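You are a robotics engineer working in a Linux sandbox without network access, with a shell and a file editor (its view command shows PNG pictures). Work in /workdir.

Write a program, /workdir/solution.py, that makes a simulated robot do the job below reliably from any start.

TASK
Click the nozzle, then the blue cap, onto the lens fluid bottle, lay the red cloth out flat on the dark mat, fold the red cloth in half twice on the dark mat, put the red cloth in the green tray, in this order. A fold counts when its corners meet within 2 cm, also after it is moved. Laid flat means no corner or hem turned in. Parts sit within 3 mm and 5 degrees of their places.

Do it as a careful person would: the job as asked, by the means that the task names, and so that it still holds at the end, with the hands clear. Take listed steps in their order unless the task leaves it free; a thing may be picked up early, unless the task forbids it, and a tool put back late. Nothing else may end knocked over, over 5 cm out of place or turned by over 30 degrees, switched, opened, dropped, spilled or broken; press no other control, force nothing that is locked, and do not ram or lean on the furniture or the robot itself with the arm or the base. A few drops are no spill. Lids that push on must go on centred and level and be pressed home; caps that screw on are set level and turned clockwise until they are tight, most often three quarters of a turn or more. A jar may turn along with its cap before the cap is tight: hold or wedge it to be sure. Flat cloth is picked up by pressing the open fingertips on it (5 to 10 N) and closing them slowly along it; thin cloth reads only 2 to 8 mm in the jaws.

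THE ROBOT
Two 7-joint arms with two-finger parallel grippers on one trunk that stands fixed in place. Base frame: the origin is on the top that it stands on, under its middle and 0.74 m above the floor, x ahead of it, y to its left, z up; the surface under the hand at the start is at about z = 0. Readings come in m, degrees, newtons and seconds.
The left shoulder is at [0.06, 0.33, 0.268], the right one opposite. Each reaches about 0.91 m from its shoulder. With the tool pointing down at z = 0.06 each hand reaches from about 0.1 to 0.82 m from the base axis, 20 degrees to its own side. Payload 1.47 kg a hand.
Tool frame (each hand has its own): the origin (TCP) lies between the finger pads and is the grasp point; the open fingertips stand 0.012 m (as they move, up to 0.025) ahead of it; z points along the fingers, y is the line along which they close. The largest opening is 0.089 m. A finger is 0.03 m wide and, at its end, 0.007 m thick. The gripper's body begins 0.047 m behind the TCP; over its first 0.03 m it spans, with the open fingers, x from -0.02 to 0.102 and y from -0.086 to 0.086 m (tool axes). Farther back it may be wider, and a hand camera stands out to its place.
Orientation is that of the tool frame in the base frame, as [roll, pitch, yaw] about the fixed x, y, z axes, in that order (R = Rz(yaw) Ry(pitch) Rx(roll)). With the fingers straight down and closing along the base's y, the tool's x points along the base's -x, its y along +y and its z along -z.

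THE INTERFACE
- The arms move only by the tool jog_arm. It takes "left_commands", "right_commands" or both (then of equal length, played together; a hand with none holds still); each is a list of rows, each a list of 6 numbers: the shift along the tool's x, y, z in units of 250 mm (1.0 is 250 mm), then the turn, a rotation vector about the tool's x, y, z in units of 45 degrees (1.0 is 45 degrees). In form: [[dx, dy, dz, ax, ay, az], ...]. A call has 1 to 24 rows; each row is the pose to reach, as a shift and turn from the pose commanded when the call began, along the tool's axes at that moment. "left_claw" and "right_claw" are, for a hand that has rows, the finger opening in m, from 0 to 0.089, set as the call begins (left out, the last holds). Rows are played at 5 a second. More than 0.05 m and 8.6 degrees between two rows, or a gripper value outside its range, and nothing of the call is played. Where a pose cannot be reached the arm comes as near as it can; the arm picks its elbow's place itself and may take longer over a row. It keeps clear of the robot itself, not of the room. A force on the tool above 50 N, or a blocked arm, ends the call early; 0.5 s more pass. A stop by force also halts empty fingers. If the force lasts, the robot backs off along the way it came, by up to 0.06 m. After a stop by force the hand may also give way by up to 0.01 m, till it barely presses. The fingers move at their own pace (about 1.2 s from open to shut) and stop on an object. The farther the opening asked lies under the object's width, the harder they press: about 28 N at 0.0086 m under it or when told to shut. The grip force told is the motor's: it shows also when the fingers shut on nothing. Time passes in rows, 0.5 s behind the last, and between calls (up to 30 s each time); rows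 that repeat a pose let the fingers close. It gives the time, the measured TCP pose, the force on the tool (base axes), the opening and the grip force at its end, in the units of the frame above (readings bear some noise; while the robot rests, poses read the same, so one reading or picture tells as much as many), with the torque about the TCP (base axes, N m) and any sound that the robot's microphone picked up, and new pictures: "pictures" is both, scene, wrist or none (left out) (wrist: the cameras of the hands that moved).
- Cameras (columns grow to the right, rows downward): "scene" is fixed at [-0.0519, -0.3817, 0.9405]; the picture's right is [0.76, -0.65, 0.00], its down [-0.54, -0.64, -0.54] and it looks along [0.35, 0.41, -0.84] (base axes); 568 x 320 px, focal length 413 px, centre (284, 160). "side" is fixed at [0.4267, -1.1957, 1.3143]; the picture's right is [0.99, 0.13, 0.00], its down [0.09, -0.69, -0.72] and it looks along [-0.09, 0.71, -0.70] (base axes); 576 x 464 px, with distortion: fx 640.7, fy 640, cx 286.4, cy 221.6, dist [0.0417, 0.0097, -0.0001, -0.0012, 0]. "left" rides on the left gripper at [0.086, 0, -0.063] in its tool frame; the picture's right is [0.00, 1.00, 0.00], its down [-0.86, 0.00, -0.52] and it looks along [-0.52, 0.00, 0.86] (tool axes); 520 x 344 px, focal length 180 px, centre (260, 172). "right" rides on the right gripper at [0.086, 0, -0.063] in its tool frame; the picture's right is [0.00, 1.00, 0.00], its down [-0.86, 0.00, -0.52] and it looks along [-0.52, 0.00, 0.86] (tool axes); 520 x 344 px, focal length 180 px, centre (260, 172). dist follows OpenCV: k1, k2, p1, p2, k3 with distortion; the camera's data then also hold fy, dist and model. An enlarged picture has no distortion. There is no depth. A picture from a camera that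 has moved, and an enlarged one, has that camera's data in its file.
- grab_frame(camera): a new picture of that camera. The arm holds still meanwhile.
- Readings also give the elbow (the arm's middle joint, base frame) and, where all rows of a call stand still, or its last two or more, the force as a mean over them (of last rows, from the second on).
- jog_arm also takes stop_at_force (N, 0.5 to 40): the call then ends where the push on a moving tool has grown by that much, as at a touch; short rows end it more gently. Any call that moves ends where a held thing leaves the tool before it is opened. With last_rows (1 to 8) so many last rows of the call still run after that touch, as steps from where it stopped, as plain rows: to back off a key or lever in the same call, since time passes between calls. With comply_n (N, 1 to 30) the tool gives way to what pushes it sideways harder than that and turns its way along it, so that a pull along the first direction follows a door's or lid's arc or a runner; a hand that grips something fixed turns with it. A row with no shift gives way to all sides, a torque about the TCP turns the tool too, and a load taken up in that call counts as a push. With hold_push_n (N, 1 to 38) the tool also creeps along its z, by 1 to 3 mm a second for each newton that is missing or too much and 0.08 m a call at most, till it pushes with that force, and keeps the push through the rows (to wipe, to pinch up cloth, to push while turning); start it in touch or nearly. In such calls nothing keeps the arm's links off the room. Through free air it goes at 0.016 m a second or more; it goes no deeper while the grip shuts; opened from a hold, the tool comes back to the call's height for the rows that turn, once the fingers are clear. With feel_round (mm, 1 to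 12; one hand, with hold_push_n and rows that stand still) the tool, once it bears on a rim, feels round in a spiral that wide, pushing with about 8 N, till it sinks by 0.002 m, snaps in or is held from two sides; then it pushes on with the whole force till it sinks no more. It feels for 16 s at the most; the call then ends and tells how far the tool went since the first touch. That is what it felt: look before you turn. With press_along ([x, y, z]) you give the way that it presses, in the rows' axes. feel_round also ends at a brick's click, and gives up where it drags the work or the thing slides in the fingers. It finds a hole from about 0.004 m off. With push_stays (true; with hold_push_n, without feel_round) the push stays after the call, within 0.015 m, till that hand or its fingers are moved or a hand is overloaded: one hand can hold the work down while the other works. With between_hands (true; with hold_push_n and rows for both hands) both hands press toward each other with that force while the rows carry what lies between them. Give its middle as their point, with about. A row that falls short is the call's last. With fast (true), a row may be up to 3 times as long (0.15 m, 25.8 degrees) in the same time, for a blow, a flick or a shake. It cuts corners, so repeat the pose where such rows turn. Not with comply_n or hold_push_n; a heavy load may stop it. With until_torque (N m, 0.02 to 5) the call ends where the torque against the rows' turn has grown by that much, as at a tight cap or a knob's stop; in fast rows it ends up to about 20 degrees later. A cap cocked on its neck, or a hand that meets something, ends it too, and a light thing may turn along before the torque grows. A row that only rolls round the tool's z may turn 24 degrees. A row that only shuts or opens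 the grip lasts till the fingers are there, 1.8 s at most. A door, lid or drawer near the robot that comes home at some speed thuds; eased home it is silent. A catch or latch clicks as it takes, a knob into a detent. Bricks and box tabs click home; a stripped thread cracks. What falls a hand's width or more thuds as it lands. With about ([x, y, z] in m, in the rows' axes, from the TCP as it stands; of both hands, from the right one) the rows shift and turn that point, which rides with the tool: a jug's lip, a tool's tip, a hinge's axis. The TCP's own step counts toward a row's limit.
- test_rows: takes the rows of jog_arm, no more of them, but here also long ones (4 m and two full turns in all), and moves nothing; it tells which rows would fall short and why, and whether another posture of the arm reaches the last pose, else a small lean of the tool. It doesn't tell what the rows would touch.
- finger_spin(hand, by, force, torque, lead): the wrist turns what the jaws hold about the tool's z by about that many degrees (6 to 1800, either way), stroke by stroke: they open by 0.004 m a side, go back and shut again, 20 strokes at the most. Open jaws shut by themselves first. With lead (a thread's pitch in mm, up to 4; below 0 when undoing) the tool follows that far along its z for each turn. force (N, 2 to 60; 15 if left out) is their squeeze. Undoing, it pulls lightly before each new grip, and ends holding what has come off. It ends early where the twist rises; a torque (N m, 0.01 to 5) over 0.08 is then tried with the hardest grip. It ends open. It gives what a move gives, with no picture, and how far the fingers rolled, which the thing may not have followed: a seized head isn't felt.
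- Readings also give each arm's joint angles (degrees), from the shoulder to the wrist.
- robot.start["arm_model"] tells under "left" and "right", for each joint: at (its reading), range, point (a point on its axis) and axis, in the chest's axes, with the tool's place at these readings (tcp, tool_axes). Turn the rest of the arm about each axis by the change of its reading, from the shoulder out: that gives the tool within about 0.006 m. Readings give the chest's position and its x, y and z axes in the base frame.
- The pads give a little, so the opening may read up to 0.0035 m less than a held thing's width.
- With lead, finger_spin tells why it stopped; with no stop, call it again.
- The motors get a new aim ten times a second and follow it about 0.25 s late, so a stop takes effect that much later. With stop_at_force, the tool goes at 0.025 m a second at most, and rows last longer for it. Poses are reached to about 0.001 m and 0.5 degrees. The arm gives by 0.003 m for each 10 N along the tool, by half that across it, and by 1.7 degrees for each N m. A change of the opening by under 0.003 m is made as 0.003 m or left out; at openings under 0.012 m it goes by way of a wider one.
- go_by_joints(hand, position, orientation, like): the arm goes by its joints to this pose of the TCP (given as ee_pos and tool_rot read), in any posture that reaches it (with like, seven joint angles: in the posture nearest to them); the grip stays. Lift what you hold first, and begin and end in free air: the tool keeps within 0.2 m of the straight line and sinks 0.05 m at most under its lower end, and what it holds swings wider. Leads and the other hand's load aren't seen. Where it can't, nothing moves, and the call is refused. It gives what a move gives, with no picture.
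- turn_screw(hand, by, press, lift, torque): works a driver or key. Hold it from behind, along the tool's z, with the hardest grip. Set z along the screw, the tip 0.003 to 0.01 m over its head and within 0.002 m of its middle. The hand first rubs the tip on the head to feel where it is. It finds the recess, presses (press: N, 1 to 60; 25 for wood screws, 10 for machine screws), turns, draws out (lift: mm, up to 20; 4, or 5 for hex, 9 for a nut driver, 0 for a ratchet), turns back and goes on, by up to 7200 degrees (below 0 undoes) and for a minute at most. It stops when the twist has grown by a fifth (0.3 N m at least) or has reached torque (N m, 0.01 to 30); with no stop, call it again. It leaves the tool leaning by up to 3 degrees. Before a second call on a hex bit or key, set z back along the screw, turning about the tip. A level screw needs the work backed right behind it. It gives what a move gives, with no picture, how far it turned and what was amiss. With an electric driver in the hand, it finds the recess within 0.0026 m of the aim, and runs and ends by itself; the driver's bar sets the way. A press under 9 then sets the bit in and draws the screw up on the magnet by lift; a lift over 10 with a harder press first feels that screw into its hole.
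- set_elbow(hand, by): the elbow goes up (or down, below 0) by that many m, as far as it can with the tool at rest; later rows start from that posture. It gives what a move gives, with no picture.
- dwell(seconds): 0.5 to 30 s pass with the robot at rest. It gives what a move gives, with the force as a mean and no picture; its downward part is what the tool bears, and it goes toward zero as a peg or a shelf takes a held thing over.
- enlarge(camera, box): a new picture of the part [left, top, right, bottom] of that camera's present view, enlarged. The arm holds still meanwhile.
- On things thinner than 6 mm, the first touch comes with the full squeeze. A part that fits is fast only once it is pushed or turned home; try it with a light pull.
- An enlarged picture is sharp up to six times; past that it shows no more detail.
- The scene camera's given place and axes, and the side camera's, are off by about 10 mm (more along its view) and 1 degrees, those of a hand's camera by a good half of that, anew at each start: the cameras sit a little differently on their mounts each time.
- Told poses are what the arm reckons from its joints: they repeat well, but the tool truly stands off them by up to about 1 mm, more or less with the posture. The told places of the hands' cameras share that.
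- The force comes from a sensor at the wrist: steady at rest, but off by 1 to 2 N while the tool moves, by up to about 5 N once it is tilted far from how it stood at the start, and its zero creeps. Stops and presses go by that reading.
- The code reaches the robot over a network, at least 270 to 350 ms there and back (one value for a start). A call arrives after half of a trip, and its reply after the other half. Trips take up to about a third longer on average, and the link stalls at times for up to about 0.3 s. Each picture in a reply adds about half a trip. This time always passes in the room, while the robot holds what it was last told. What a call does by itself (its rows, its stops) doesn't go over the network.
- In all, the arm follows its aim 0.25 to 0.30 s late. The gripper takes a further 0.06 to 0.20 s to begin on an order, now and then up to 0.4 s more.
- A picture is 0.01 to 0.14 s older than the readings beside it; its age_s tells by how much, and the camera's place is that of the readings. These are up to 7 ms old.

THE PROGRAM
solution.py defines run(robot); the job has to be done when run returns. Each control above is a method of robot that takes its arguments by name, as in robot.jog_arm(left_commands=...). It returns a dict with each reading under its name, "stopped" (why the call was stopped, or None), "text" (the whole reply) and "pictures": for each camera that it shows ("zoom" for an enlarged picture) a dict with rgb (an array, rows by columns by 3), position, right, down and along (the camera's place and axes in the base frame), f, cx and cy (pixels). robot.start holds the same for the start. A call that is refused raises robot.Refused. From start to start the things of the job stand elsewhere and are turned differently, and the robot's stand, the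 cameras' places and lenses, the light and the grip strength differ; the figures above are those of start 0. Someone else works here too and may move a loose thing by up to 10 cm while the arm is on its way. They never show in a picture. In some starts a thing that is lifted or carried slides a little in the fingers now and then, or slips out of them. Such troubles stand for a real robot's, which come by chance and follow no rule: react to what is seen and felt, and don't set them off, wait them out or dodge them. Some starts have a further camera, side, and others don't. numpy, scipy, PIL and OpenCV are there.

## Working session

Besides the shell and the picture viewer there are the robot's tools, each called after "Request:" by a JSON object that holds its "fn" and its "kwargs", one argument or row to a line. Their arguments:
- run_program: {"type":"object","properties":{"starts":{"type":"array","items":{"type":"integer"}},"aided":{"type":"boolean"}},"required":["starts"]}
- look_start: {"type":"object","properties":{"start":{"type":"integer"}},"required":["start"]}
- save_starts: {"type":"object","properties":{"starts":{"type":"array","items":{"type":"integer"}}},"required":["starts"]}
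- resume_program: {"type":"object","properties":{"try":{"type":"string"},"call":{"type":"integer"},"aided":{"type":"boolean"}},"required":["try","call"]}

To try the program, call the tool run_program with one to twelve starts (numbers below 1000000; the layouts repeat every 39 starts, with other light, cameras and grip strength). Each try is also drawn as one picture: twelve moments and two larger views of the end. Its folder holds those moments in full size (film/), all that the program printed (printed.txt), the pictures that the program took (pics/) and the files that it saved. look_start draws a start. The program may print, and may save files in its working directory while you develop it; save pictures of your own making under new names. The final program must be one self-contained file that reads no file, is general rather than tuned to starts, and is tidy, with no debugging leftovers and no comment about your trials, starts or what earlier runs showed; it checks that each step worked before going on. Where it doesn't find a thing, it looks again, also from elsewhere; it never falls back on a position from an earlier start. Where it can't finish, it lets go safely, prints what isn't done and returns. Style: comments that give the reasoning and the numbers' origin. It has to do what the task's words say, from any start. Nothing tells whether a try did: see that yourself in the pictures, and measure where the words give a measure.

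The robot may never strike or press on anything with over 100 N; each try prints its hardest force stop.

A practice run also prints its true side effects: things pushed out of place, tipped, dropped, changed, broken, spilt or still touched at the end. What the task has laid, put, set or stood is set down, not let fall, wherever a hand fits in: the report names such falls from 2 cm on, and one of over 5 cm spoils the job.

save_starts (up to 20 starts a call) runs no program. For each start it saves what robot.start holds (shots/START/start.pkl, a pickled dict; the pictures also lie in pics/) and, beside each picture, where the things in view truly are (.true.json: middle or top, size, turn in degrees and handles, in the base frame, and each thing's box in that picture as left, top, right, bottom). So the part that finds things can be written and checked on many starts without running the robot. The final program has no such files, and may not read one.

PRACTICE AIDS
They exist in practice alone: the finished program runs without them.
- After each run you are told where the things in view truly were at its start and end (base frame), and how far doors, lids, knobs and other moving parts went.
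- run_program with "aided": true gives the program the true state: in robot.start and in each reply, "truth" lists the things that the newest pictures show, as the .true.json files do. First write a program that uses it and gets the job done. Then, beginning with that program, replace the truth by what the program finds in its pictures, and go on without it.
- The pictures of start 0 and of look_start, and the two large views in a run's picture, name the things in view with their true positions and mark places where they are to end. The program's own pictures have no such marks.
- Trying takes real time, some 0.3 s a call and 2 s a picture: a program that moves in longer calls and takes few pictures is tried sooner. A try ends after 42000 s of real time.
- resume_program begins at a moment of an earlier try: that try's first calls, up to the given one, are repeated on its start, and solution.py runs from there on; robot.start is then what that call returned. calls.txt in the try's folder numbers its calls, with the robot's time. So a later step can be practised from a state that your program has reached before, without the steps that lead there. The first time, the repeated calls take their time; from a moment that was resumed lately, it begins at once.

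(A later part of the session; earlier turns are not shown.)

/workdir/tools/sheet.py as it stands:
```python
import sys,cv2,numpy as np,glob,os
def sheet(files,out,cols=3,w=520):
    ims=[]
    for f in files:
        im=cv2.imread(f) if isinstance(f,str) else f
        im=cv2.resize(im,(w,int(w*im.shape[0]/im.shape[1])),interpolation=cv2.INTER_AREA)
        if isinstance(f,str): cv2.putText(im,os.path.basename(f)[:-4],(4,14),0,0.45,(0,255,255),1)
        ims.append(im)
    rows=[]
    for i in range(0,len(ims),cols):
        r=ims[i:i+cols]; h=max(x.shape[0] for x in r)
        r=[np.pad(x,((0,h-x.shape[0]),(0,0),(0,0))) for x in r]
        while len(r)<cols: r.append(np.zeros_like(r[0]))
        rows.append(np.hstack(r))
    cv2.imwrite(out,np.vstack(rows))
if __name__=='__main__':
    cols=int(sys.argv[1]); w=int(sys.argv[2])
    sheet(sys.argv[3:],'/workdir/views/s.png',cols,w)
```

```bash
cd /workdir; for s in 0 16 35 15 ; do echo "=== $s"; grep -v '^  #' runs/035_start$s/log.txt | cut -c1-170 | grep -v "^  " ; done
```

```text
=== 0
CALIB 0.09285507720657193 [0.4055 0.23  ] [0.4484 0.4979] {'left': array([-0.0014, -0.0065,  0.0062, -0.0042, -0.0015,  0.0045]), 'right': array([-0.0115,  0.0002,  0.017
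TRAY [ 0.5543 -0.0742] 16.927513122558594 [0.2293 0.226 ] ([0.554, -0.075, 0.011], -73.0, 0)
SAW 0 bottle far share 0.92 err [-0.2  1.4  0. ] tool [ 0.8 -1.1] tilt 0
SAW 1 blue cap far share 0.98 err [-0.1  1.9  0. ] tool [ 1.3 -1.4] tilt 0
SAW 2 nozzle far share 1.00 err [0.7 1.  0. ] tool [ 1.2 -0.1] tilt 0
PLAN 0.006 [ 0.1667 -0.037   0.03  ] 70 [0. 0.] [ 0.3098 -0.1016  0.103 ] 42
SAW 3 nozzle near share 0.86 err [0.2 1.8 0. ] tool [ 1.8 -0.4] tilt 0
SAW 4 nozzle near share 0.87 err [0.4 1.7 0. ] tool [ 1.7 -0.2] tilt 0
SAW 5 nozzle held share 0.85 err [0.6 4.  0.3] tool [ 4.  -0.8] tilt 0
SAW 6 bottle near share 0.91 err [-0.   1.4  0. ] tool [ 0.9 -1.1] tilt 0
SAW 7 bottle near share 0.90 err [-0.1  1.4  0. ] tool [ 0.9 -1.1] tilt 0
SAW 8 nozzle held share 0.71 err [0.5 3.  0.3] tool [ 2.4 -1.8] tilt 0
HELD [ 1.5536 -0.7013  0.0081] [-1.918  -1.2549 -0.0012]
SAW 9 bottle far share 1.00 err [-0.2  1.3  0. ] tool [ 0.7 -1.1] tilt 0
SAW 10 blue cap far share 0.96 err [-0.   1.4  0. ] tool [ 1.2 -0.7] tilt 0
SAW 11 nozzle far share 1.00 err [0.7 1.2 0. ] tool [1.3 0.1] tilt 0
PLAN 0.006 [ 0.1667 -0.0378  0.03  ] 70 [0. 0.] [ 0.3098 -0.1017  0.103 ] 42
SAW 12 nozzle near share 0.90 err [0.5 2.  0. ] tool [ 2.  -0.2] tilt 0
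SAW 13 nozzle near share 0.88 err [0.5 1.9 0. ] tool [ 2.  -0.2] tilt 0
SAW 14 nozzle held share 0.92 err [-0.4  3.8 -0.5] tool [ 3.4 -1.7] tilt 0
SAW 15 bottle near share 0.88 err [-0.1  1.3  0. ] tool [ 0.8 -1. ] tilt 0
SAW 16 bottle near share 0.89 err [-0.1  1.3  0. ] tool [ 0.8 -1. ] tilt 0
SAW 17 nozzle held share 0.70 err [0.  2.9 0.1] tool [ 2.  -2.2] tilt 0
HELD [ 1.8147 -1.3156  0.0055] [-1.2585 -0.6801  0.0024]
CHECK bears 0.0001 snaps 0 B [ 0.309 -0.103] 0 ([2.0, 0.0, 87.0], 0) ([-178.0, -36.0, 10.0], 0)
CHECK pushed snaps 1 B [ 0.31  -0.104] 0 ([0.0, 1.0, 82.0], 4) ([-179.0, -35.0, 10.0], 0)
SAW 18 bottle near share 0.81 err [-0.1  1.2  0. ] tool [ 0.8 -1. ] tilt 0
SAW 19 bottle near share 0.80 err [-0.2  1.2  0. ] tool [ 0.6 -1. ] tilt 0
CHECK top 0.0004 snaps 1 B [ 0.31  -0.103] 0 ([1.0, 0.0, 81.0], 4) ([-179.0, -36.0, 10.0], 0)
CHECK pressed -0.0009 snaps 1 B [ 0.31  -0.103] 0 ([0.0, 0.0, 80.0], 0) ([-179.0, -36.0, 10.0], 0)
CHECK DONE snaps 1 B [ 0.31  -0.103] 0 ([0.0, 0.0, 80.0], 0) ([-179.0, -36.0, 10.0], 0)
SAW 20 bottle far share 1.00 err [-0.1  0.9  0. ] tool [ 0.5 -0.7] tilt 0
SAW 21 blue cap far share 0.98 err [-0.   1.3  0. ] tool [ 1.1 -0.7] tilt 0
PLAN 0.005 [ 0.1322 -0.1342  0.0339] 70 [-3.4612 -9.3819] [ 0.3126 -0.0996  0.1139] 42
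SAW 22 blue cap near share 1.00 err [-0.2  1.7  0. ] tool [ 1.5 -0.8] tilt 0
SAW 23 blue cap near share 1.00 err [-0.2  1.6  0. ] tool [ 1.4 -0.8] tilt 0
SAW 24 blue cap held share 0.93 err [0.7 2.8 0.3] tool [ 2.9 -0.3] tilt 0
SAW 25 bottle near share 0.73 err [-0.3  0.5  0. ] tool [ 0.1 -0.6] tilt 0
SAW 26 bottle near share 0.72 err [-0.3  0.3  0. ] tool [-0.  -0.5] tilt 0
SAW 27 blue cap held share 0.97 err [0.8 2.  0.2] tool [ 2. -1.] tilt 0
HELD [ 0.4434 -0.6405 -0.0766] [-0.2173 -0.2352  0.0372]
CHECK bears -0.0006 snaps 1 B [ 0.309 -0.104] 0 ([0.0, 0.0, 80.0], 0) ([0.0, 0.0, 89.0], 0)
CHECK pushed snaps 2 B [ 0.308 -0.105] 0 ([0.0, 0.0, 80.0], 0) ([0.0, 0.0, 88.0], 0)
SAW 28 bottle near share 0.71 err [-0.2  0.8  0. ] tool [ 0.4 -0.7] tilt 0
SAW 29 bottle near share 0.71 err [-0.4  1.   0. ] tool [ 0.4 -1. ] tilt 0
CHECK top -0.0006 snaps 2 B [ 0.308 -0.105] 0 ([0.0, 0.0, 80.0], 0) ([0.0, 0.0, 88.0], 0)
CHECK pressed -0.0008 snaps 2 B [ 0.308 -0.105] 0 ([0.0, 0.0, 80.0], 0) ([0.0, 0.0, 88.0], 0)
CHECK DONE snaps 2 B [ 0.308 -0.105] 0 ([0.0, 0.0, 80.0], 0) ([0.0, 0.0, 88.0], 0)
=== 16
CALIB 0.09317505432274586 [0.4057 0.2303] [0.4487 0.4985] {'left': array([ 0.0004, -0.0048,  0.001 ,  0.0033,  0.006 ,  0.0139]), 'right': array([ 0.0074, -0.0077,  0.005
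TRAY [ 0.5718 -0.1413] 26.56505012512207 [0.2254 0.2263] ([0.571, -0.143, 0.011], -63.0, 0)
SAW 0 bottle far share 0.86 err [0.2 1.1 0. ] tool [ 0.9 -0.6] tilt 0
SAW 1 blue cap far share 1.00 err [-0.   1.7  0. ] tool [ 1.2 -1.2] tilt 0
SAW 2 nozzle far share 1.00 err [0.8 1.  0. ] tool [ 1.2 -0.1] tilt 0
PLAN 0.006 [0.1478 0.014  0.03  ] 76 [0. 0.] [ 0.3192 -0.0319  0.103 ] 49
SAW 3 nozzle near share 0.87 err [-0.   1.8  0. ] tool [ 1.7 -0.5] tilt 0
SAW 4 nozzle near share 0.85 err [-0.1  1.9  0. ] tool [ 1.8 -0.5] tilt 0
SAW 5 nozzle held share 0.75 err [2.7 4.8 0. ] tool [5.4 1.5] tilt 0
SAW 6 bottle near share 0.85 err [0.2 1.5 0. ] tool [ 1.2 -0.8] tilt 0
SAW 7 bottle near share 0.84 err [0.2 1.5 0. ] tool [ 1.2 -0.8] tilt 0
SAW 8 nozzle held share 0.58 err [0.9 2.7 0.2] tool [ 2.6 -1.1] tilt 0
HELD [ 2.869   1.3166 -0.0019] [-2.3424 -1.9099  0.0033]
SAW 9 bottle far share 0.84 err [0.3 2.  0. ] tool [ 1.6 -1.1] tilt 0
SAW 10 blue cap far share 0.98 err [0.  1.5 0. ] tool [ 1.3 -0.6] tilt 0
SAW 11 nozzle far share 1.00 err [-0.1  1.6  0. ] tool [ 1.4 -0.6] tilt 0
PLAN 0.006 [0.1469 0.0146 0.03  ] 76 [0. 0.] [ 0.3193 -0.031   0.103 ] 49
SAW 12 nozzle near share 0.92 err [-0.3  1.9  0. ] tool [ 1.8 -0.7] tilt 0
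SAW 13 nozzle near share 0.91 err [-0.3  1.9  0. ] tool [ 1.8 -0.7] tilt 0
SAW 14 nozzle held share 0.76 err [1.  5.  1.2] tool [ 5.  -0.3] tilt 0
SAW 15 bottle near share 0.84 err [-0.1  1.7  0. ] tool [ 1.2 -1.2] tilt 0
SAW 16 bottle near share 0.84 err [-0.2  1.7  0. ] tool [ 1.2 -1.3] tilt 0
SAW 17 nozzle held share 0.55 err [2.3 4.6 1.3] tool [ 5.  -1.3] tilt 0
HELD [3.5003 0.2316 0.0118] [-0.6281 -1.4739 -0.0051]
SAW 18 bottle far share 0.83 err [0.3 1.5 0. ] tool [ 1.2 -0.9] tilt 0
SAW 19 blue cap far share 0.99 err [-0.1  1.7  0. ] tool [ 1.5 -0.8] tilt 0
SAW 20 nozzle far share 1.00 err [-0.2  0.8  0. ] tool [ 0.6 -0.5] tilt 0
PLAN 0.006 [0.1468 0.0148 0.03  ] 76 [0. 0.] [ 0.3193 -0.0315  0.103 ] 49
SAW 21 nozzle near share 0.90 err [-0.3  1.4  0. ] tool [ 1.2 -0.6] tilt 0
SAW 22 nozzle near share 0.90 err [-0.5  1.3  0. ] tool [ 1.1 -0.8] tilt 0
SAW 23 bottle far share 0.82 err [0.1 1.8 0. ] tool [ 1.3 -1.1] tilt 0
SAW 24 blue cap far share 1.00 err [-0.5  1.7  0. ] tool [ 1.3 -1.1] tilt 0
SAW 25 nozzle far share 0.91 err [-0.4  1.5  0. ] tool [ 1.2 -0.9] tilt 0
PLAN 0.006 [ 0.2146 -0.0555  0.03  ] 151 [-0.  0.] [ 0.3191 -0.0312  0.103 ] 49
SAW 26 nozzle near share 0.90 err [-0.3  1.   0. ] tool [0.7 0.7] tilt 0
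SAW 27 nozzle near share 0.88 err [-0.2  1.   0. ] tool [0.7 0.7] tilt 0
SAW 28 nozzle held share 0.67 err [-1.   1.3  0. ] tool [1.5 0.7] tilt 0
SAW 29 bottle near share 0.83 err [0.2 1.5 0. ] tool [ 1.3 -0.8] tilt 0
SAW 30 bottle near share 0.84 err [0.2 1.5 0. ] tool [ 1.2 -0.8] tilt 0
SAW 31 nozzle held share 0.63 err [ 1.7  2.9 -0.2] tool [ 3.3 -0.6] tilt 0
HELD [ 0.4527  0.7403 -0.0013] [ 1.4164 -1.2199  0.0043]
SAW 32 bottle far share 0.83 err [0.3 1.4 0. ] tool [ 1.2 -0.8] tilt 0
SAW 33 blue cap far share 0.97 err [-0.3  1.7  0. ] tool [ 1.4 -1. ] tilt 0
SAW 34 nozzle far share 1.00 err [0.6 1.7 0. ] tool [ 1.7 -0.4] tilt 0
PLAN 0.006 [ 0.2156 -0.0553  0.03  ] 150 [-0.  0.] [ 0.3193 -0.0316  0.103 ] 49
SAW 35 nozzle near share 0.89 err [-0.1  1.6  0. ] tool [0.9 1.3] tilt 0
SAW 36 nozzle near share 0.90 err [-0.4  1.6  0. ] tool [1.2 1.2] tilt 0
SAW 37 nozzle held share 0.67 err [-1.2  1.3  0.2] tool [1.7 0.6] tilt 0
SAW 38 bottle far share 0.85 err [0.2 1.7 0. ] tool [ 1.4 -1.1] tilt 0
SAW 39 blue cap far share 0.98 err [-0.4  1.6  0. ] tool [ 1.2 -1.1] tilt 0
SAW 40 nozzle far share 0.53 err [-1.3  7.9  4. ] tool [ 3.1 -7.4] tilt 125
SAW 41 nozzle far share 0.47 err [0.8 9.3 4. ] tool [ 3.9 -8.4] tilt 125
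SAW 42 nozzle far share 0.31 err [-329.4  144.9    4. ] tool [-246.5 -253.4] tilt 125
SAW 43 nozzle far share 0.46 err [-285.5 -246.8    4. ] tool [-342.4  127.9] tilt 125
SAW 44 nozzle far share 0.42 err [-2.4  5.   4. ] tool [-1.9 -5.1] tilt 125
SAW 45 nozzle far share 0.72 err [-5.9  5.2  4. ] tool [ 0.2 -7.8] tilt 125
SAW 46 nozzle far share 0.51 err [-1.1  8.   4. ] tool [ 3.3 -7.4] tilt 125
EXC Failed('the nozzle is nowhere in sight')
=== 35
CALIB 0.09242345397847807 [0.406  0.2309] [0.4491 0.4992] {'left': array([-0.005 , -0.0006, -0.0074, -0.0015,  0.0023,  0.0018]), 'right': array([-0.0001, -0.0018,  0.001
TRAY [ 0.5725 -0.1016] 18.434947967529297 [0.2245 0.2264] ([0.572, -0.104, 0.011], -72.0, 0)
SAW 0 bottle far share 0.79 err [-0.2  1.2  0. ] tool [ 0.8 -0.9] tilt 0
SAW 1 bottle far share 0.21 err [-451.7  185.8    0. ] tool [-246.7 -416.3] tilt 0
SAW 2 bottle far share 0.66 err [-0.   0.4  0. ] tool [ 0.2 -0.3] tilt 0
SAW 3 bottle far share 0.93 err [0.5 1.4 0. ] tool [ 1.  -1.1] tilt 0
SAW 4 blue cap far share 1.00 err [-0.3  1.4  0. ] tool [ 0.8 -1.1] tilt 0
SAW 5 nozzle far share 0.90 err [-0.1  0.7  0. ] tool [ 0.5 -0.6] tilt 0
PLAN 0.006 [ 0.2799 -0.0413  0.03  ] 93 [-0.  0.] [ 0.3705 -0.1116  0.103 ] 35
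SAW 6 nozzle near share 0.93 err [-0.5  1.5  0. ] tool [ 1.6 -0.5] tilt 0
SAW 7 nozzle near share 0.94 err [-0.5  1.2  0. ] tool [ 1.2 -0.4] tilt 0
SAW 8 bottle far share 1.00 err [0.3 1.7 0. ] tool [ 1.2 -1.3] tilt 0
SAW 9 blue cap far share 1.00 err [-0.3  1.2  0. ] tool [ 0.6 -1. ] tilt 0
SAW 10 nozzle far share 1.00 err [0.1 1.3 0. ] tool [ 1.1 -0.8] tilt 0
PLAN 0.006 [ 0.3651 -0.0337  0.03  ] 74 [0. 0.] [ 0.3703 -0.1113  0.103 ] 35
SAW 11 nozzle near share 0.94 err [0.4 1.9 0. ] tool [ 2.  -0.2] tilt 0
SAW 12 nozzle near share 0.94 err [0.5 1.9 0. ] tool [ 2.  -0.1] tilt 0
SAW 13 nozzle held share 0.75 err [-0.5  3.8  1.2] tool [ 3.5 -1.5] tilt 0
SAW 14 bottle near share 0.94 err [-0.2  1.7  0. ] tool [ 0.8 -1.5] tilt 0
SAW 15 bottle near share 0.94 err [-0.3  1.6  0. ] tool [ 0.7 -1.5] tilt 0
SAW 16 nozzle held share 0.60 err [0.  3.2 1.5] tool [ 1.9 -2.6] tilt 0
HELD [ 1.6647 -1.7795  0.0118] [-1.4055 -1.2399 -0.003 ]
SAW 17 bottle far share 1.00 err [-0.   1.8  0. ] tool [ 1.  -1.5] tilt 0
SAW 18 blue cap far share 1.00 err [-0.   1.5  0. ] tool [ 1.  -1.1] tilt 0
SAW 19 nozzle far share 1.00 err [0.1 1.3 0. ] tool [ 1.  -0.9] tilt 0
PLAN 0.006 [ 0.3651 -0.0327  0.03  ] 74 [0. 0.] [ 0.37   -0.1112  0.103 ] 35
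SAW 20 nozzle near share 0.88 err [0.2 1.7 0. ] tool [ 1.7 -0.2] tilt 0
SAW 21 nozzle near share 0.90 err [0.2 1.7 0. ] tool [ 1.7 -0.2] tilt 0
SAW 22 nozzle held share 0.73 err [ 0.4  2.6 -0.1] tool [ 2.6 -0.3] tilt 0
SAW 23 bottle near share 0.94 err [-0.1  1.7  0. ] tool [ 0.9 -1.4] tilt 0
SAW 24 bottle near share 0.96 err [-0.1  1.7  0. ] tool [ 0.9 -1.4] tilt 0
SAW 25 nozzle held share 0.84 err [ 0.4  1.7 -0.8] tool [ 1.4 -1.1] tilt 0
HELD [ 0.6999 -0.125   0.0041] [-1.5079 -1.2965  0.0049]
SAW 26 bottle far share 1.00 err [0.1 1.8 0. ] tool [ 1.1 -1.4] tilt 0
SAW 27 blue cap far share 1.00 err [-0.2  1.3  0. ] tool [ 0.8 -1.1] tilt 0
SAW 28 nozzle far share 1.00 err [0.5 1.2 0. ] tool [ 1.1 -0.5] tilt 0
PLAN 0.006 [ 0.3635 -0.0328  0.03  ] 74 [0. 0.] [ 0.3701 -0.1112  0.103 ] 35
SAW 29 nozzle near share 0.90 err [0.4 1.7 0. ] tool [ 1.7 -0.1] tilt 0
SAW 30 nozzle near share 0.90 err [0.4 1.8 0. ] tool [ 1.8 -0.1] tilt 0
SAW 31 nozzle held share 0.69 err [-1.6  2.3  0.6] tool [ 1.8 -2.1] tilt 0
SAW 32 bottle near share 0.93 err [-0.   1.7  0. ] tool [ 1.  -1.4] tilt 0
SAW 33 bottle near share 0.94 err [-0.   1.6  0. ] tool [ 0.9 -1.4] tilt 0
SAW 34 nozzle held share 0.63 err [-0.2  3.   1. ] tool [ 1.6 -2.5] tilt 0
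HELD [-0.5046 -2.2175  0.    ] [-0.1071 -0.7128 -0.0012]
CHECK bears 0.0005 snaps 0 B [ 0.369 -0.114] 0 ([0.0, -1.0, 87.0], 0) ([-127.0, -1.0, 10.0], 0)
CHECK pushed snaps 1 B [ 0.369 -0.115] 0 ([0.0, 0.0, 82.0], 1) ([-127.0, 0.0, 10.0], 0)
SAW 35 bottle near share 0.79 err [-0.5  0.9  0. ] tool [ 0.1 -1.1] tilt 0
SAW 36 bottle near share 0.79 err [-0.4  0.9  0. ] tool [ 0.2 -1. ] tilt 0
CHECK top -0.0002 snaps 1 B [ 0.37  -0.116] 0 ([0.0, -1.0, 81.0], 2) ([-128.0, 1.0, 10.0], 0)
CHECK pressed -0.0009 snaps 1 B [ 0.369 -0.116] 0 ([0.0, 0.0, 80.0], 0) ([-127.0, 1.0, 10.0], 0)
CHECK DONE snaps 1 B [ 0.369 -0.116] 0 ([0.0, 0.0, 80.0], 0) ([-127.0, 1.0, 10.0], 0)
SAW 37 bottle far share 1.00 err [0.2 1.1 0. ] tool [ 0.8 -0.8] tilt 0
SAW 38 blue cap far share 1.00 err [-0.1  1.5  0. ] tool [ 1.  -1.1] tilt 0
PLAN 0.006 [ 0.2419 -0.1135  0.033 ] 70 [0. 0.] [ 0.3692 -0.1149  0.113 ] 35
SAW 39 blue cap near share 1.00 err [-0.4  1.3  0. ] tool [ 1.1 -0.8] tilt 0
SAW 40 blue cap near share 1.00 err [-0.4  1.3  0. ] tool [ 1.1 -0.8] tilt 0
SAW 41 blue cap held share 0.99 err [ 0.2  1.6 -0.4] tool [ 1.6 -0.3] tilt 0
SAW 42 bottle near share 0.79 err [0.2 0.8 0. ] tool [ 0.6 -0.6] tilt 0
SAW 43 bottle near share 0.85 err [0.2 0.9 0. ] tool [ 0.7 -0.6] tilt 0
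SAW 44 blue cap held share 0.98 err [ 0.1  1.  -0.3] tool [ 0.7 -0.8] tilt 0
HELD [ 0.2337 -0.869  -0.0004] [-0.9264 -0.2047  0.0032]
CHECK bears -0.0013 snaps 1 B [ 0.369 -0.117] 0 ([0.0, 0.0, 80.0], 0) ([0.0, 0.0, 89.0], 0)
CHECK pushed snaps 2 B [ 0.368 -0.117] 0 ([1.0, 0.0, 80.0], 0) ([1.0, 0.0, 88.0], 0)
SAW 45 bottle near share 0.77 err [0.1 1.1 0. ] tool [ 0.7 -0.8] tilt 0
SAW 46 bottle near share 0.76 err [0.2 1.  0. ] tool [ 0.8 -0.7] tilt 0
CHECK top -0.0007 snaps 2 B [ 0.368 -0.117] 0 ([0.0, 0.0, 80.0], 0) ([0.0, 0.0, 88.0], 0)
CHECK pressed -0.0006 snaps 2 B [ 0.367 -0.118] 0 ([1.0, 0.0, 80.0], 0) ([1.0, 0.0, 88.0], 0)
CHECK DONE snaps 2 B [ 0.367 -0.118] 0 ([0.0, 0.0, 80.0], 0) ([0.0, 0.0, 88.0], 0)
=== 15
CALIB 0.10862538067157862 [0.3559 0.1292] [0.4495 0.4993] {'left': array([-0.0043,  0.0034, -0.0195, -0.001 ,  0.0018, -0.0037]), 'right': array([-0.0055,  0.0048, -0.015
TRAY [ 0.4777 -0.1703] -15.255119323730469 [0.2265 0.2242] ([0.478, -0.17, 0.011], -106.0, 0)
SAW 0 bottle far share 0.84 err [ 1.7 -2.2  0. ] tool [-0.4  2.7] tilt 0
SAW 1 blue cap far share 1.00 err [ 1.1 -2.8  0. ] tool [-1.3  2.7] tilt 0
SAW 2 nozzle far share 0.93 err [ 1.9 -1.5  0. ] tool [0.2 2.4] tilt 0
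PLAN 0.004 [ 0.2291 -0.1972  0.0312] 67 [ -6.1543 -14.769 ] [ 0.139  -0.2174  0.1042] 55
SAW 3 nozzle near share 0.85 err [ 1.2 -0.8  0. ] tool [-0.3  1.5] tilt 0
SAW 4 nozzle near share 0.80 err [ 1.4 -0.7  0. ] tool [-0.1  1.6] tilt 0
SAW 5 nozzle held share 0.86 err [ 3.   0.2 -0. ] tool [1.3 2.7] tilt 0
SAW 6 bottle near share 0.76 err [ 0.4 -1.4  0. ] tool [-0.9  1.2] tilt 0
SAW 7 bottle near share 0.74 err [ 0.3 -1.3  0. ] tool [-0.9  1. ] tilt 0
SAW 8 nozzle held share 0.90 err [ 1.8 -1.3  0.1] tool [-0.   2.2] tilt 0
HELD [ 0.6183  1.7757 -0.1664] [-1.2351  0.0301  0.3519]
CHECK bears -0.0006 snaps 0 B [ 0.134 -0.22 ] 0 ([0.0, 0.0, 87.0], 0) ([-44.0, 112.0, 10.0], 0)
CHECK pushed snaps 1 B [ 0.133 -0.221] 0 ([0.0, 0.0, 82.0], 0) ([-43.0, 113.0, 10.0], 0)
SAW 9 bottle near share 0.73 err [ 0.2 -1.3  0. ] tool [-0.9  0.9] tilt 0
SAW 10 bottle near share 0.76 err [ 0.3 -1.1  0. ] tool [-0.7  0.9] tilt 0
CHECK top 0.0009 snaps 1 B [ 0.134 -0.221] 0 ([0.0, 0.0, 81.0], 0) ([-44.0, 113.0, 10.0], 0)
CHECK pressed -0.0000 snaps 1 B [ 0.133 -0.221] 1 ([0.0, 0.0, 80.0], 1) ([-43.0, 113.0, 10.0], 0)
CHECK DONE snaps 1 B [ 0.134 -0.221] 0 ([0.0, 0.0, 80.0], 0) ([-44.0, 113.0, 10.0], 0)
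SAW 11 bottle far share 0.83 err [ 0.9 -1.7  0. ] tool [-0.6  1.8] tilt 0
SAW 12 blue cap far share 0.97 err [ 1.1 -1.5  0. ] tool [-1.1  1.4] tilt 0
PLAN 0.005 [ 0.0922 -0.106   0.0339] 72 [-3.0931 -9.5096] [ 0.137  -0.2197  0.1139] 55
SAW 13 blue cap near share 1.00 err [ 1.1 -1.   0. ] tool [-0.6  1.3] tilt 0
SAW 14 blue cap near share 1.00 err [ 1.1 -1.2  0. ] tool [-0.7  1.4] tilt 0
SAW 15 blue cap held share 0.96 err [ 2.2 -0.7  0.6] tool [0.1 2.3] tilt 0
SAW 16 bottle near share 0.75 err [ 0.8 -1.6  0. ] tool [-0.8  1.5] tilt 0
SAW 17 bottle near share 0.78 err [ 0.8 -1.6  0. ] tool [-0.9  1.6] tilt 0
SAW 18 blue cap held share 0.97 err [ 2.9 -0.1  1.2] tool [1.5 2.4] tilt 0
HELD [ 0.8497  2.1158 -0.1446] [ 1.1014 -0.2391 -0.1935]
CHECK bears 0.0042 snaps 1 B [ 0.134 -0.221] 0 ([0.0, 0.0, 80.0], 0) ([-1.0, 1.0, 94.0], 0)
CHECK pushed snaps 2 B [ 0.133 -0.221] 0 ([0.0, 0.0, 80.0], 0) ([0.0, 0.0, 88.0], 0)
SAW 19 bottle near share 0.78 err [ 0.8 -1.   0. ] tool [-0.3  1.2] tilt 0
SAW 20 bottle near share 0.77 err [ 0.7 -0.9  0. ] tool [-0.4  1.1] tilt 0
CHECK top -0.0002 snaps 2 B [ 0.133 -0.222] 0 ([0.0, 1.0, 80.0], 0) ([0.0, 1.0, 88.0], 0)
CHECK pressed -0.0004 snaps 2 B [ 0.133 -0.221] 0 ([0.0, 0.0, 80.0], 0) ([0.0, 0.0, 88.0], 0)
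CHECK DONE snaps 2 B [ 0.133 -0.221] 0 ([0.0, 0.0, 80.0], 0) ([0.0, -1.0, 88.0], 0)
```

```bash
cd /workdir && for s in 13 29 21 9 7; do echo "=== $s"; grep -v '^  ' runs/035_start$s/log.txt | cut -c1-130 | grep -v "far share [01].[089]" | grep -v "near share [01].[089]" | head -48 ; done; grep -n "50\b\|stopped\|force" runs/035_start35/log.txt | grep -v stop_at | head
```

```text
=== 13
CALIB 0.1539270812769331 [0.3545 0.2287] [0.4455 0.4953] {'left': array([-0.0045,  0.0127, -0.006 , -0.0061,  0.0036,  0.019 ]), '
TRAY [ 0.5489 -0.0831] 11.481992721557617 [0.2249 0.2248] ([0.546, -0.085, 0.011], -80.0, 0)
SAW 0 bottle far share 0.78 err [ 2.2 -0.9  0. ] tool [1.2 2. ] tilt 0
SAW 1 bottle far share 0.20 err [-146.8  199.6    0. ] tool [  -1.  -247.7] tilt 0
SAW 2 bottle far share 0.67 err [3.4 2.3 0. ] tool [4.  0.4] tilt 0
EXC Failed('the bottle is nowhere in sight')
=== 29
CALIB 0.08726888417705325 [0.4045 0.081 ] [0.4479 0.4976] {'left': array([-0.0191, -0.0014,  0.0039,  0.0031,  0.0036,  0.0055]), 
TRAY [ 0.5386 -0.2171] -21.801406860351562 [0.2262 0.2239] ([0.539, -0.22, 0.011], -111.0, 0)
PLAN 0.005 [ 0.3273 -0.2362  0.0309] 19 [-9.4356 -3.312 ] [ 0.0886 -0.1419  0.1039] 81
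SAW 3 nozzle near share 0.68 err [1.  2.2 0. ] tool [ 1.6 -1.8] tilt 0
PLAN 0.005 [ 0.3288 -0.2371  0.0309] 19 [-9.4518 -3.2655] [ 0.088  -0.1417  0.1039] 82
SAW 7 nozzle near share 0.64 err [0.9 2.3 0. ] tool [ 1.6 -1.8] tilt 0
PLAN 0.005 [ 0.3286 -0.237   0.0309] 19 [-9.4492 -3.273 ] [ 0.0879 -0.1416  0.1039] 82
SAW 11 nozzle near share 0.66 err [1. 2. 0.] tool [ 1.6 -1.6] tilt 0
PLAN 0.005 [ 0.3288 -0.2372  0.0309] 19 [-9.452  -3.2648] [ 0.088  -0.1419  0.1039] 82
SAW 15 nozzle near share 0.66 err [0.9 2.  0. ] tool [ 1.4 -1.6] tilt 0
PLAN 0.005 [ 0.3288 -0.2369  0.0309] 19 [-9.4499 -3.271 ] [ 0.0878 -0.1416  0.1039] 82
SAW 19 nozzle near share 0.66 err [1.  2.3 0. ] tool [ 1.7 -1.8] tilt 0
PLAN 0.005 [ 0.3285 -0.2371  0.0309] 19 [-9.4507 -3.2686] [ 0.0879 -0.1417  0.1039] 82
SAW 23 nozzle near share 0.64 err [1.3 2.4 0. ] tool [ 1.9 -1.8] tilt 0
PLAN 0.005 [ 0.3285 -0.237   0.0309] 19 [-9.4494 -3.2726] [ 0.0877 -0.1417  0.1039] 82
SAW 27 nozzle near share 0.65 err [1.3 2.4 0. ] tool [ 2.  -1.8] tilt 0
EXC Failed('the nozzle would not click onto the bottle')
=== 21
CALIB 0.0910446488957497 [0.4035 0.1807] [0.4499 0.4997] {'left': array([ 0.0005, -0.0175,  0.0176, -0.0067, -0.0019, -0.0079]), '
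TRAY [ 0.5439 -0.1561] -20.556045532226562 [0.2266 0.2235] ([0.546, -0.159, 0.011], -110.0, 0)
SAW 2 nozzle far share 0.41 err [ 111.1 -112.     0. ] tool [ -6.7 157.6] tilt 0
SAW 3 nozzle far share 0.17 err [ 268.3 -169.1    0. ] tool [ 55.8 311.9] tilt 0
PLAN 0.006 [ 0.3151 -0.1085  0.03  ] 41 [0. 0.] [ 0.0258 -0.0975  0.103 ] -42
SAW 7 nozzle held share 0.86 err [-1.7  1.   0.2] tool [-0.6 -1.9] tilt 0
SAW 10 nozzle held share 0.93 err [-1.2  1.5 -0.2] tool [-1.9 -0.3] tilt 0
HELD [-0.4446 -2.1114  0.0014] [-0.6644  2.0434 -0.0012]
PLAN 0.006 [ 0.3138 -0.1061  0.03  ] 41 [0. 0.] [ 0.0261 -0.0982  0.103 ] -42
SAW 16 nozzle held share 0.82 err [-1.5  0.6  0. ] tool [-0.7 -1.4] tilt 0
SAW 19 nozzle held share 0.89 err [-0.9  0.9 -0.2] tool [-1.3 -0.1] tilt 0
HELD [-0.3786 -1.4422  0.0025] [-0.9901  1.1468 -0.0037]
PLAN 0.006 [ 0.3118 -0.1052  0.03  ] 42 [0. 0.] [ 0.0261 -0.0981  0.103 ] -42
SAW 25 nozzle held share 0.89 err [-2.3  1.3 -0.2] tool [-0.8 -2.5] tilt 0
SAW 28 nozzle held share 0.88 err [-0.7  1.   0.7] tool [-1.2 -0.2] tilt 0
HELD [-0.575  -1.9636  0.0004] [-0.0173  1.6967 -0.    ]
PLAN 0.006 [ 0.3107 -0.1034  0.03  ] 42 [0. 0.] [ 0.026  -0.0981  0.103 ] -42
SAW 34 nozzle held share 0.84 err [-1.8  1.7  0.2] tool [-0.2 -2.5] tilt 0
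SAW 37 nozzle held share 0.89 err [-1.1  0.7  0.4] tool [-1.3  0.2] tilt 0
HELD [-0.3813 -2.3381 -0.0041] [-0.6189  1.9238  0.0089]
PLAN 0.006 [ 0.3093 -0.1025  0.03  ] 42 [0. 0.] [ 0.0258 -0.0982  0.103 ] -42
SAW 43 nozzle held share 0.78 err [-1.2  0.7  0.5] tool [-0.4 -1.3] tilt 0
SAW 46 nozzle held share 0.86 err [-1.   1.   0.6] tool [-1.4 -0.1] tilt 0
HELD [-0.0898 -1.9366 -0.0037] [-0.426   2.0439 -0.0028]
PLAN 0.006 [ 0.3076 -0.1014  0.03  ] 43 [0. 0.] [ 0.0258 -0.0982  0.103 ] -42
SAW 52 nozzle held share 0.85 err [-1.4  1.6  0.2] tool [ 0.  -2.1] tilt 0
SAW 55 nozzle held share 0.88 err [-0.   0.5  0.8] tool [-0.4 -0.4] tilt 0
HELD [ 0.6622 -1.9215 -0.0044] [-0.4748  1.3628 -0.0017]
CHECK bears 0.0008 snaps 0 B [ 0.028 -0.099] 0 ([-2.0, 0.0, 88.0], 0) ([172.0, 9.0, 10.0], 0)
CHECK pushed snaps 0 B [ 0.027 -0.1  ] 0 ([-1.0, 1.0, 84.0], 8) ([173.0, 10.0, 10.0], 0)
CHECK top 0.0036 snaps 0 B [ 0.027 -0.1  ] 0 ([-1.0, 1.0, 84.0], 8) ([173.0, 10.0, 10.0], 0)
CHECK pressed -0.0001 snaps 1 B [ 0.027 -0.1  ] 0 ([0.0, 0.0, 80.0], 0) ([173.0, 10.0, 10.0], 0)
CHECK DONE snaps 1 B [ 0.027 -0.1  ] 0 ([0.0, 0.0, 80.0], 0) ([173.0, 10.0, 10.0], 0)
PLAN 0.006 [ 0.1979 -0.0891  0.033 ] 60 [0. 0.] [ 0.025  -0.0989  0.113 ] -41
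SAW 62 blue cap held share 0.99 err [-2.   0.  -0.5] tool [-1.  -1.7] tilt 0
SAW 65 blue cap held share 1.00 err [-1.3  1.6 -0.6] tool [-2.  -0.3] tilt 1
HELD [-1.1619 -1.508   0.0085] [-1.0384  1.1515  0.0036]
PLAN 0.006 [ 0.1952 -0.087   0.033 ] 61 [0. 0.] [ 0.025  -0.0991  0.113 ] -41
SAW 70 blue cap held share 1.00 err [-2.6  0.3  0. ] tool [-1.  -2.4] tilt 0
SAW 73 blue cap held share 0.99 err [-2.   1.7 -1.5] tool [-2.7  0.1] tilt 0
HELD [-0.2327 -1.8344  0.012 ] [-2.0675  1.8718  0.0079]
PLAN 0.006 [ 0.1932 -0.0851  0.033 ] 61 [0. 0.] [ 0.025  -0.0991  0.113 ] -41
SAW 78 blue cap held share 0.98 err [-1.8 -0.1 -0.2] tool [-0.9 -1.5] tilt 0
SAW 81 blue cap held share 1.00 err [-1.6  1.4 -0.4] tool [-2.1  0. ] tilt 0
HELD [-0.222  -1.9252  0.    ] [-1.67    1.9241 -0.0096]
PLAN 0.006 [ 0.1912 -0.0838  0.033 ] 62 [0. 0.] [ 0.0251 -0.0989  0.113 ] -41
SAW 86 blue cap held share 0.98 err [-2.   0.3  0.5] tool [-0.7 -1.9] tilt 0
SAW 89 blue cap held share 0.99 err [-1.1  1.3  0.1] tool [-1.7 -0.3] tilt 1
=== 9
CALIB 0.09270918142023987 [0.4062 0.1803] [0.4477 0.4973] {'left': array([-0.0053, -0.004 , -0.0009,  0.004 ,  0.0068,  0.0121]), 
TRAY [ 0.5874 -0.0957] 20.44955062866211 [0.2281 0.2245] ([0.584, -0.097, 0.011], -70.0, 0)
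PLAN 0.004 [ 0.1977 -0.1834  0.0312] 125 [  9.2133 -13.0811] [ 0.3051 -0.0748  0.1042] 46
SAW 5 nozzle held share 0.85 err [ 0.8  2.9 -0.2] tool [1.8 2.3] tilt 0
SAW 6 bottle near share 0.76 err [2.  0.8 0. ] tool [1.9 0.9] tilt 0
SAW 7 bottle near share 0.78 err [2.1 0.8 0. ] tool [2. 1.] tilt 0
SAW 8 nozzle held share 0.64 err [ 6.4  5.2 -0.6] tool [7.9 1.1] tilt 0
HELD [ 0.8772  1.5907 -0.2527] [ 6.0035 -0.0352 -1.7214]
PLAN 0.004 [ 0.1992 -0.183   0.0312] 125 [  9.1657 -13.1145] [ 0.3057 -0.0748  0.1042] 46
SAW 14 nozzle held share 0.87 err [0.3 3.6 0.2] tool [2.7 2.3] tilt 0
SAW 15 bottle far share 0.79 err [2.6 0.1 0. ] tool [1.9 1.7] tilt 0
PLAN 0.005 [ 0.2661 -0.0303  0.0309] 115 [ 4.2249 -9.0637] [ 0.3034 -0.0763  0.1039] 46
SAW 22 nozzle held share 0.80 err [ 0.5  4.1 -0. ] tool [3.5 2.2] tilt 0
SAW 23 bottle near share 0.75 err [2.4 0.9 0. ] tool [2.3 1.1] tilt 0
SAW 24 bottle near share 0.79 err [2.3 0.8 0. ] tool [2.2 1.1] tilt 0
SAW 25 nozzle held share 0.61 err [6.5 5.1 0.4] tool [8.1 1.2] tilt 0
HELD [ 2.2198  1.6116 -0.3886] [ 4.8806  0.0516 -0.8254]
PLAN 0.005 [ 0.2689 -0.0287  0.0309] 115 [ 4.1899 -9.0799] [ 0.3041 -0.0764  0.1039] 46
SAW 31 nozzle held share 0.76 err [ 1.2  2.6 -0.3] tool [1.8 2.1] tilt 0
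SAW 32 bottle near share 0.79 err [2.3 0.6 0. ] tool [2.  1.3] tilt 0
SAW 33 bottle near share 0.79 err [2.5 0.7 0. ] tool [2.2 1.3] tilt 0
SAW 34 nozzle held share 0.62 err [ 6.7  4.4 -0.1] tool [7.7 1.7] tilt 0
HELD [ 1.2963  1.8233 -0.2294] [ 5.4281 -0.2284 -0.9571]
PLAN 0.005 [ 0.2714 -0.0279  0.0309] 105 [ 2.5167 -9.6781] [ 0.3041 -0.0762  0.1039] 46
SAW 40 nozzle held share 0.78 err [1.6 3.6 0.2] tool [3.  2.5] tilt 0
SAW 41 bottle near share 0.79 err [2.3 0.7 0. ] tool [2.  1.2] tilt 0
SAW 42 bottle near share 0.77 err [2.3 0.7 0. ] tool [2.  1.2] tilt 0
SAW 43 nozzle held share 0.64 err [7.1 5.1 0.7] tool [8.5 1.6] tilt 0
HELD [ 1.0704  1.815  -0.1893] [ 5.2669 -0.1151 -0.9376]
PLAN 0.005 [ 0.2728 -0.0277  0.0309] 104 [ 2.4919 -9.6845] [ 0.3041 -0.0763  0.1039] 46
SAW 49 nozzle held share 0.76 err [1.3 3.7 0.1] tool [3.3 2.1] tilt 0
SAW 51 bottle near share 0.79 err [2.1 0.6 0. ] tool [1.9 1.1] tilt 0
SAW 52 nozzle held share 0.63 err [6.9 5.5 0.5] tool [8.7 1.1] tilt 0
HELD [ 1.0838  1.7336 -0.1861] [ 5.5605 -0.0187 -0.9604]
PLAN 0.005 [ 0.2741 -0.0272  0.0309] 104 [ 2.4699 -9.6902] [ 0.3039 -0.0763  0.1039] 46
SAW 58 nozzle held share 0.72 err [1.2 3.4 0.5] tool [2.9 2. ] tilt 0
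SAW 59 bottle near share 0.79 err [2.1 0.6 0. ] tool [1.9 1.1] tilt 0
SAW 60 bottle near share 0.78 err [2.1 0.6 0. ] tool [1.9 1.1] tilt 0
SAW 61 nozzle held share 0.57 err [7.3 5.4 1.1] tool [8.9 1.6] tilt 0
HELD [ 1.4537  2.2116 -0.2472] [ 5.9738 -0.5966 -1.0554]
EXC Failed('the nozzle would not click onto the bottle')
=== 7
CALIB 0.09948340821523366 [0.3567 0.1803] [0.4483 0.4981] {'left': array([-0.0101, -0.0109,  0.0083,  0.0018,  0.0021, -0.0019]), 
TRAY [ 0.5292 -0.2176] -25.27771759033203 [0.2259 0.2249] ([0.527, -0.219, 0.011], -115.0, 0)
PLAN 0.005 [ 0.2169 -0.1071  0.0309] 174 [ 9.9487 -1.0111] [ 0.2857 -0.0821  0.1039] 48
SAW 5 nozzle held share 0.81 err [-6.   2.6  0.1] tool [6.2 1.9] tilt 0
SAW 8 nozzle held share 0.67 err [ 3.6  5.1 -0.1] tool [ 6.1 -0.8] tilt 0
HELD [ 5.113   1.9542 -0.9016] [-0.4084 -2.5253  0.0727]
PLAN 0.005 [ 0.2174 -0.1062  0.0309] 174 [ 9.9492 -1.0067] [ 0.2858 -0.0819  0.1039] 48
SAW 14 nozzle held share 0.78 err [-7.8  2.5  0.5] tool [7.9 1.7] tilt 0
SAW 17 nozzle held share 0.66 err [5.4 5.8 0.8] tool [7.8 0.1] tilt 2
HELD [ 6.8602  2.1042 -1.2307] [ 0.7392 -2.6532 -0.1416]
PLAN 0.005 [ 0.2176 -0.1035  0.0309] 175 [ 9.9543 -0.9545] [ 0.2856 -0.0822  0.1039] 48
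PLAN 0.006 [ 0.2251 -0.0069  0.03  ] 93 [-0.  0.] [ 0.2834 -0.0851  0.103 ] 48
SAW 28 nozzle held share 0.63 err [0.5 3.4 0.6] tool [3.4 0.7] tilt 0
SAW 31 nozzle held share 0.63 err [3.3 4.4 0.3] tool [ 5.5 -0.5] tilt 0
HELD [1.1351 0.6038 0.0049] [ 1.7051 -1.1354  0.002 ]
PLAN 0.006 [ 0.2249 -0.0067  0.03  ] 93 [-0.  0.] [ 0.2831 -0.0849  0.103 ] 48
SAW 37 nozzle held share 0.68 err [0.3 2.9 0.4] tool [2.8 0.5] tilt 0
SAW 40 nozzle held share 0.63 err [3.9 4.7 0.2] tool [ 6.1 -0.3] tilt 0
HELD [0.5326 0.4655 0.    ] [ 3.3497 -1.0519  0.    ]
PLAN 0.006 [ 0.2253 -0.0058  0.03  ] 93 [-0.  0.] [ 0.2832 -0.0847  0.103 ] 48
SAW 46 nozzle held share 0.64 err [0.7 3.  0.2] tool [3.  0.8] tilt 0
SAW 49 nozzle held share 0.65 err [ 2.7  4.2 -0.1] tool [ 4.9 -0.9] tilt 1
HELD [ 0.3254  0.6718 -0.0029] [ 2.0816 -1.8098 -0.0041]
PLAN 0.006 [ 0.225  -0.0064  0.03  ] 93 [-0.  0.] [ 0.2832 -0.0849  0.103 ] 48
SAW 55 nozzle held share 0.63 err [-0.1  2.9  0.7] tool [2.9 0. ] tilt 0
SAW 58 nozzle held share 0.65 err [3.4 4.1 0. ] tool [ 5.4 -0.2] tilt 0
HELD [ 0.4159  0.4757 -0.0001] [ 1.8597 -1.1315 -0.    ]
EXC Failed('the nozzle would not click onto the bottle')
10:  #15 go_by_joints t37.2 real37 {'hand': 'left'} | l n0 [0.2598, 0.5912, 0.2801] F[-0.1, -0.1, -0.2] w0.0888 g0.1 J[-50, -29, -2, 136, -1, 74, -42] 
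38:  #50 go_by_joints t85.4 real85 {'hand': 'right'} | r n0 [0.3551, -0.129, 0.2767] F[-0.1, 0.1, -0.3] w0.0888 g0.0 J[16, -37, 15, 145, 12, 56, -10] 
64:  #83 jog_arm t126.5 real137 {'right_claw': 0.045} | r n1 [0.3656, -0.032, 0.0314] F[-0.2, -0.2, -0.3] w0.0456 g0.2 J[40, 13, 4, 138, -1, 28, -29] stops so far: 1, the hardest at 50 N
65:  #84 jog_arm t128.6 real139 {} | r n6 [0.3655, -0.0319, 0.1704] F[-0.2, 0.1, -0.3] w0.0452 g0.1 J[39, -4, 5, 132, 1, 52, -31] stops so far: 1, the hardest at 50 N
66:  #85 jog_arm t130.1 real140 {'right_claw': 0.089} | r n1 [0.3658, -0.0323, 0.2003] F[0.0, 0.1, -0.4] w0.0888 g0.0 J[39, -6, 5, 129, 1, 58, -31] stops so far: 1, the hardest at 50 N
67:  #86 go_by_joints t131.8 real141 {'hand': 'right'} | r n0 [0.3552, -0.1296, 0.2771] F[-0.2, 0.4, 0.2] w0.0888 g0.0 J[16, -37, 15, 145, 12, 57, -10] stops so far: 1, the hardest at 50 N
69:  #89 go_by_joints t134.4 real144 {'hand': 'right'} | r n0 [0.2366, -0.1426, 0.277] F[-0.3, -0.2, -0.2] w0.0888 g0.0 J[47, -61, 0, 157, -1, 68, 0] stops so far: 1, the hardest at 50 N
71:  #92 go_by_joints t137.2 real147 {'hand': 'right'} | r n0 [0.3563, -0.0577, 0.2772] F[-0.4, 0.6, 0.0] w0.0888 g0.0 J[29, -26, 12, 138, 7, 53, -5] stops so far: 1, the hardest at 50 N
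74:  #95 go_by_joints t140.1 real151 {'hand': 'right'} | r n0 [0.3657, -0.032, 0.2004] F[-0.1, 0.2, -0.5] w0.0888 g0.1 J[43, -6, 1, 129, 0, 58, -30] stops so far: 1, the hardest at 50 N
75:  #96 jog_arm t141.8 real153 {'right_claw': 0.045} | r n1 [0.3655, -0.0323, 0.2004] F[-0.1, 0.0, -0.6] w0.0452 g0.0 J[43, -6, 1, 129, 0, 58, -30] stops so far: 1, the hardest at 50 N
```

```bash
cd /workdir && python3 tools/sheet.py 4 400 runs/035_start16/a_0[3568]*.jpg runs/035_start16/a_17*.jpg runs/035_start16/a_4[05]*.jpg runs/035_start35/a_4[124]*.jpg runs/035_start35/a_4[5]*.jpg runs/035_start35/a_01*.jpg
```

```text
(no output)
```

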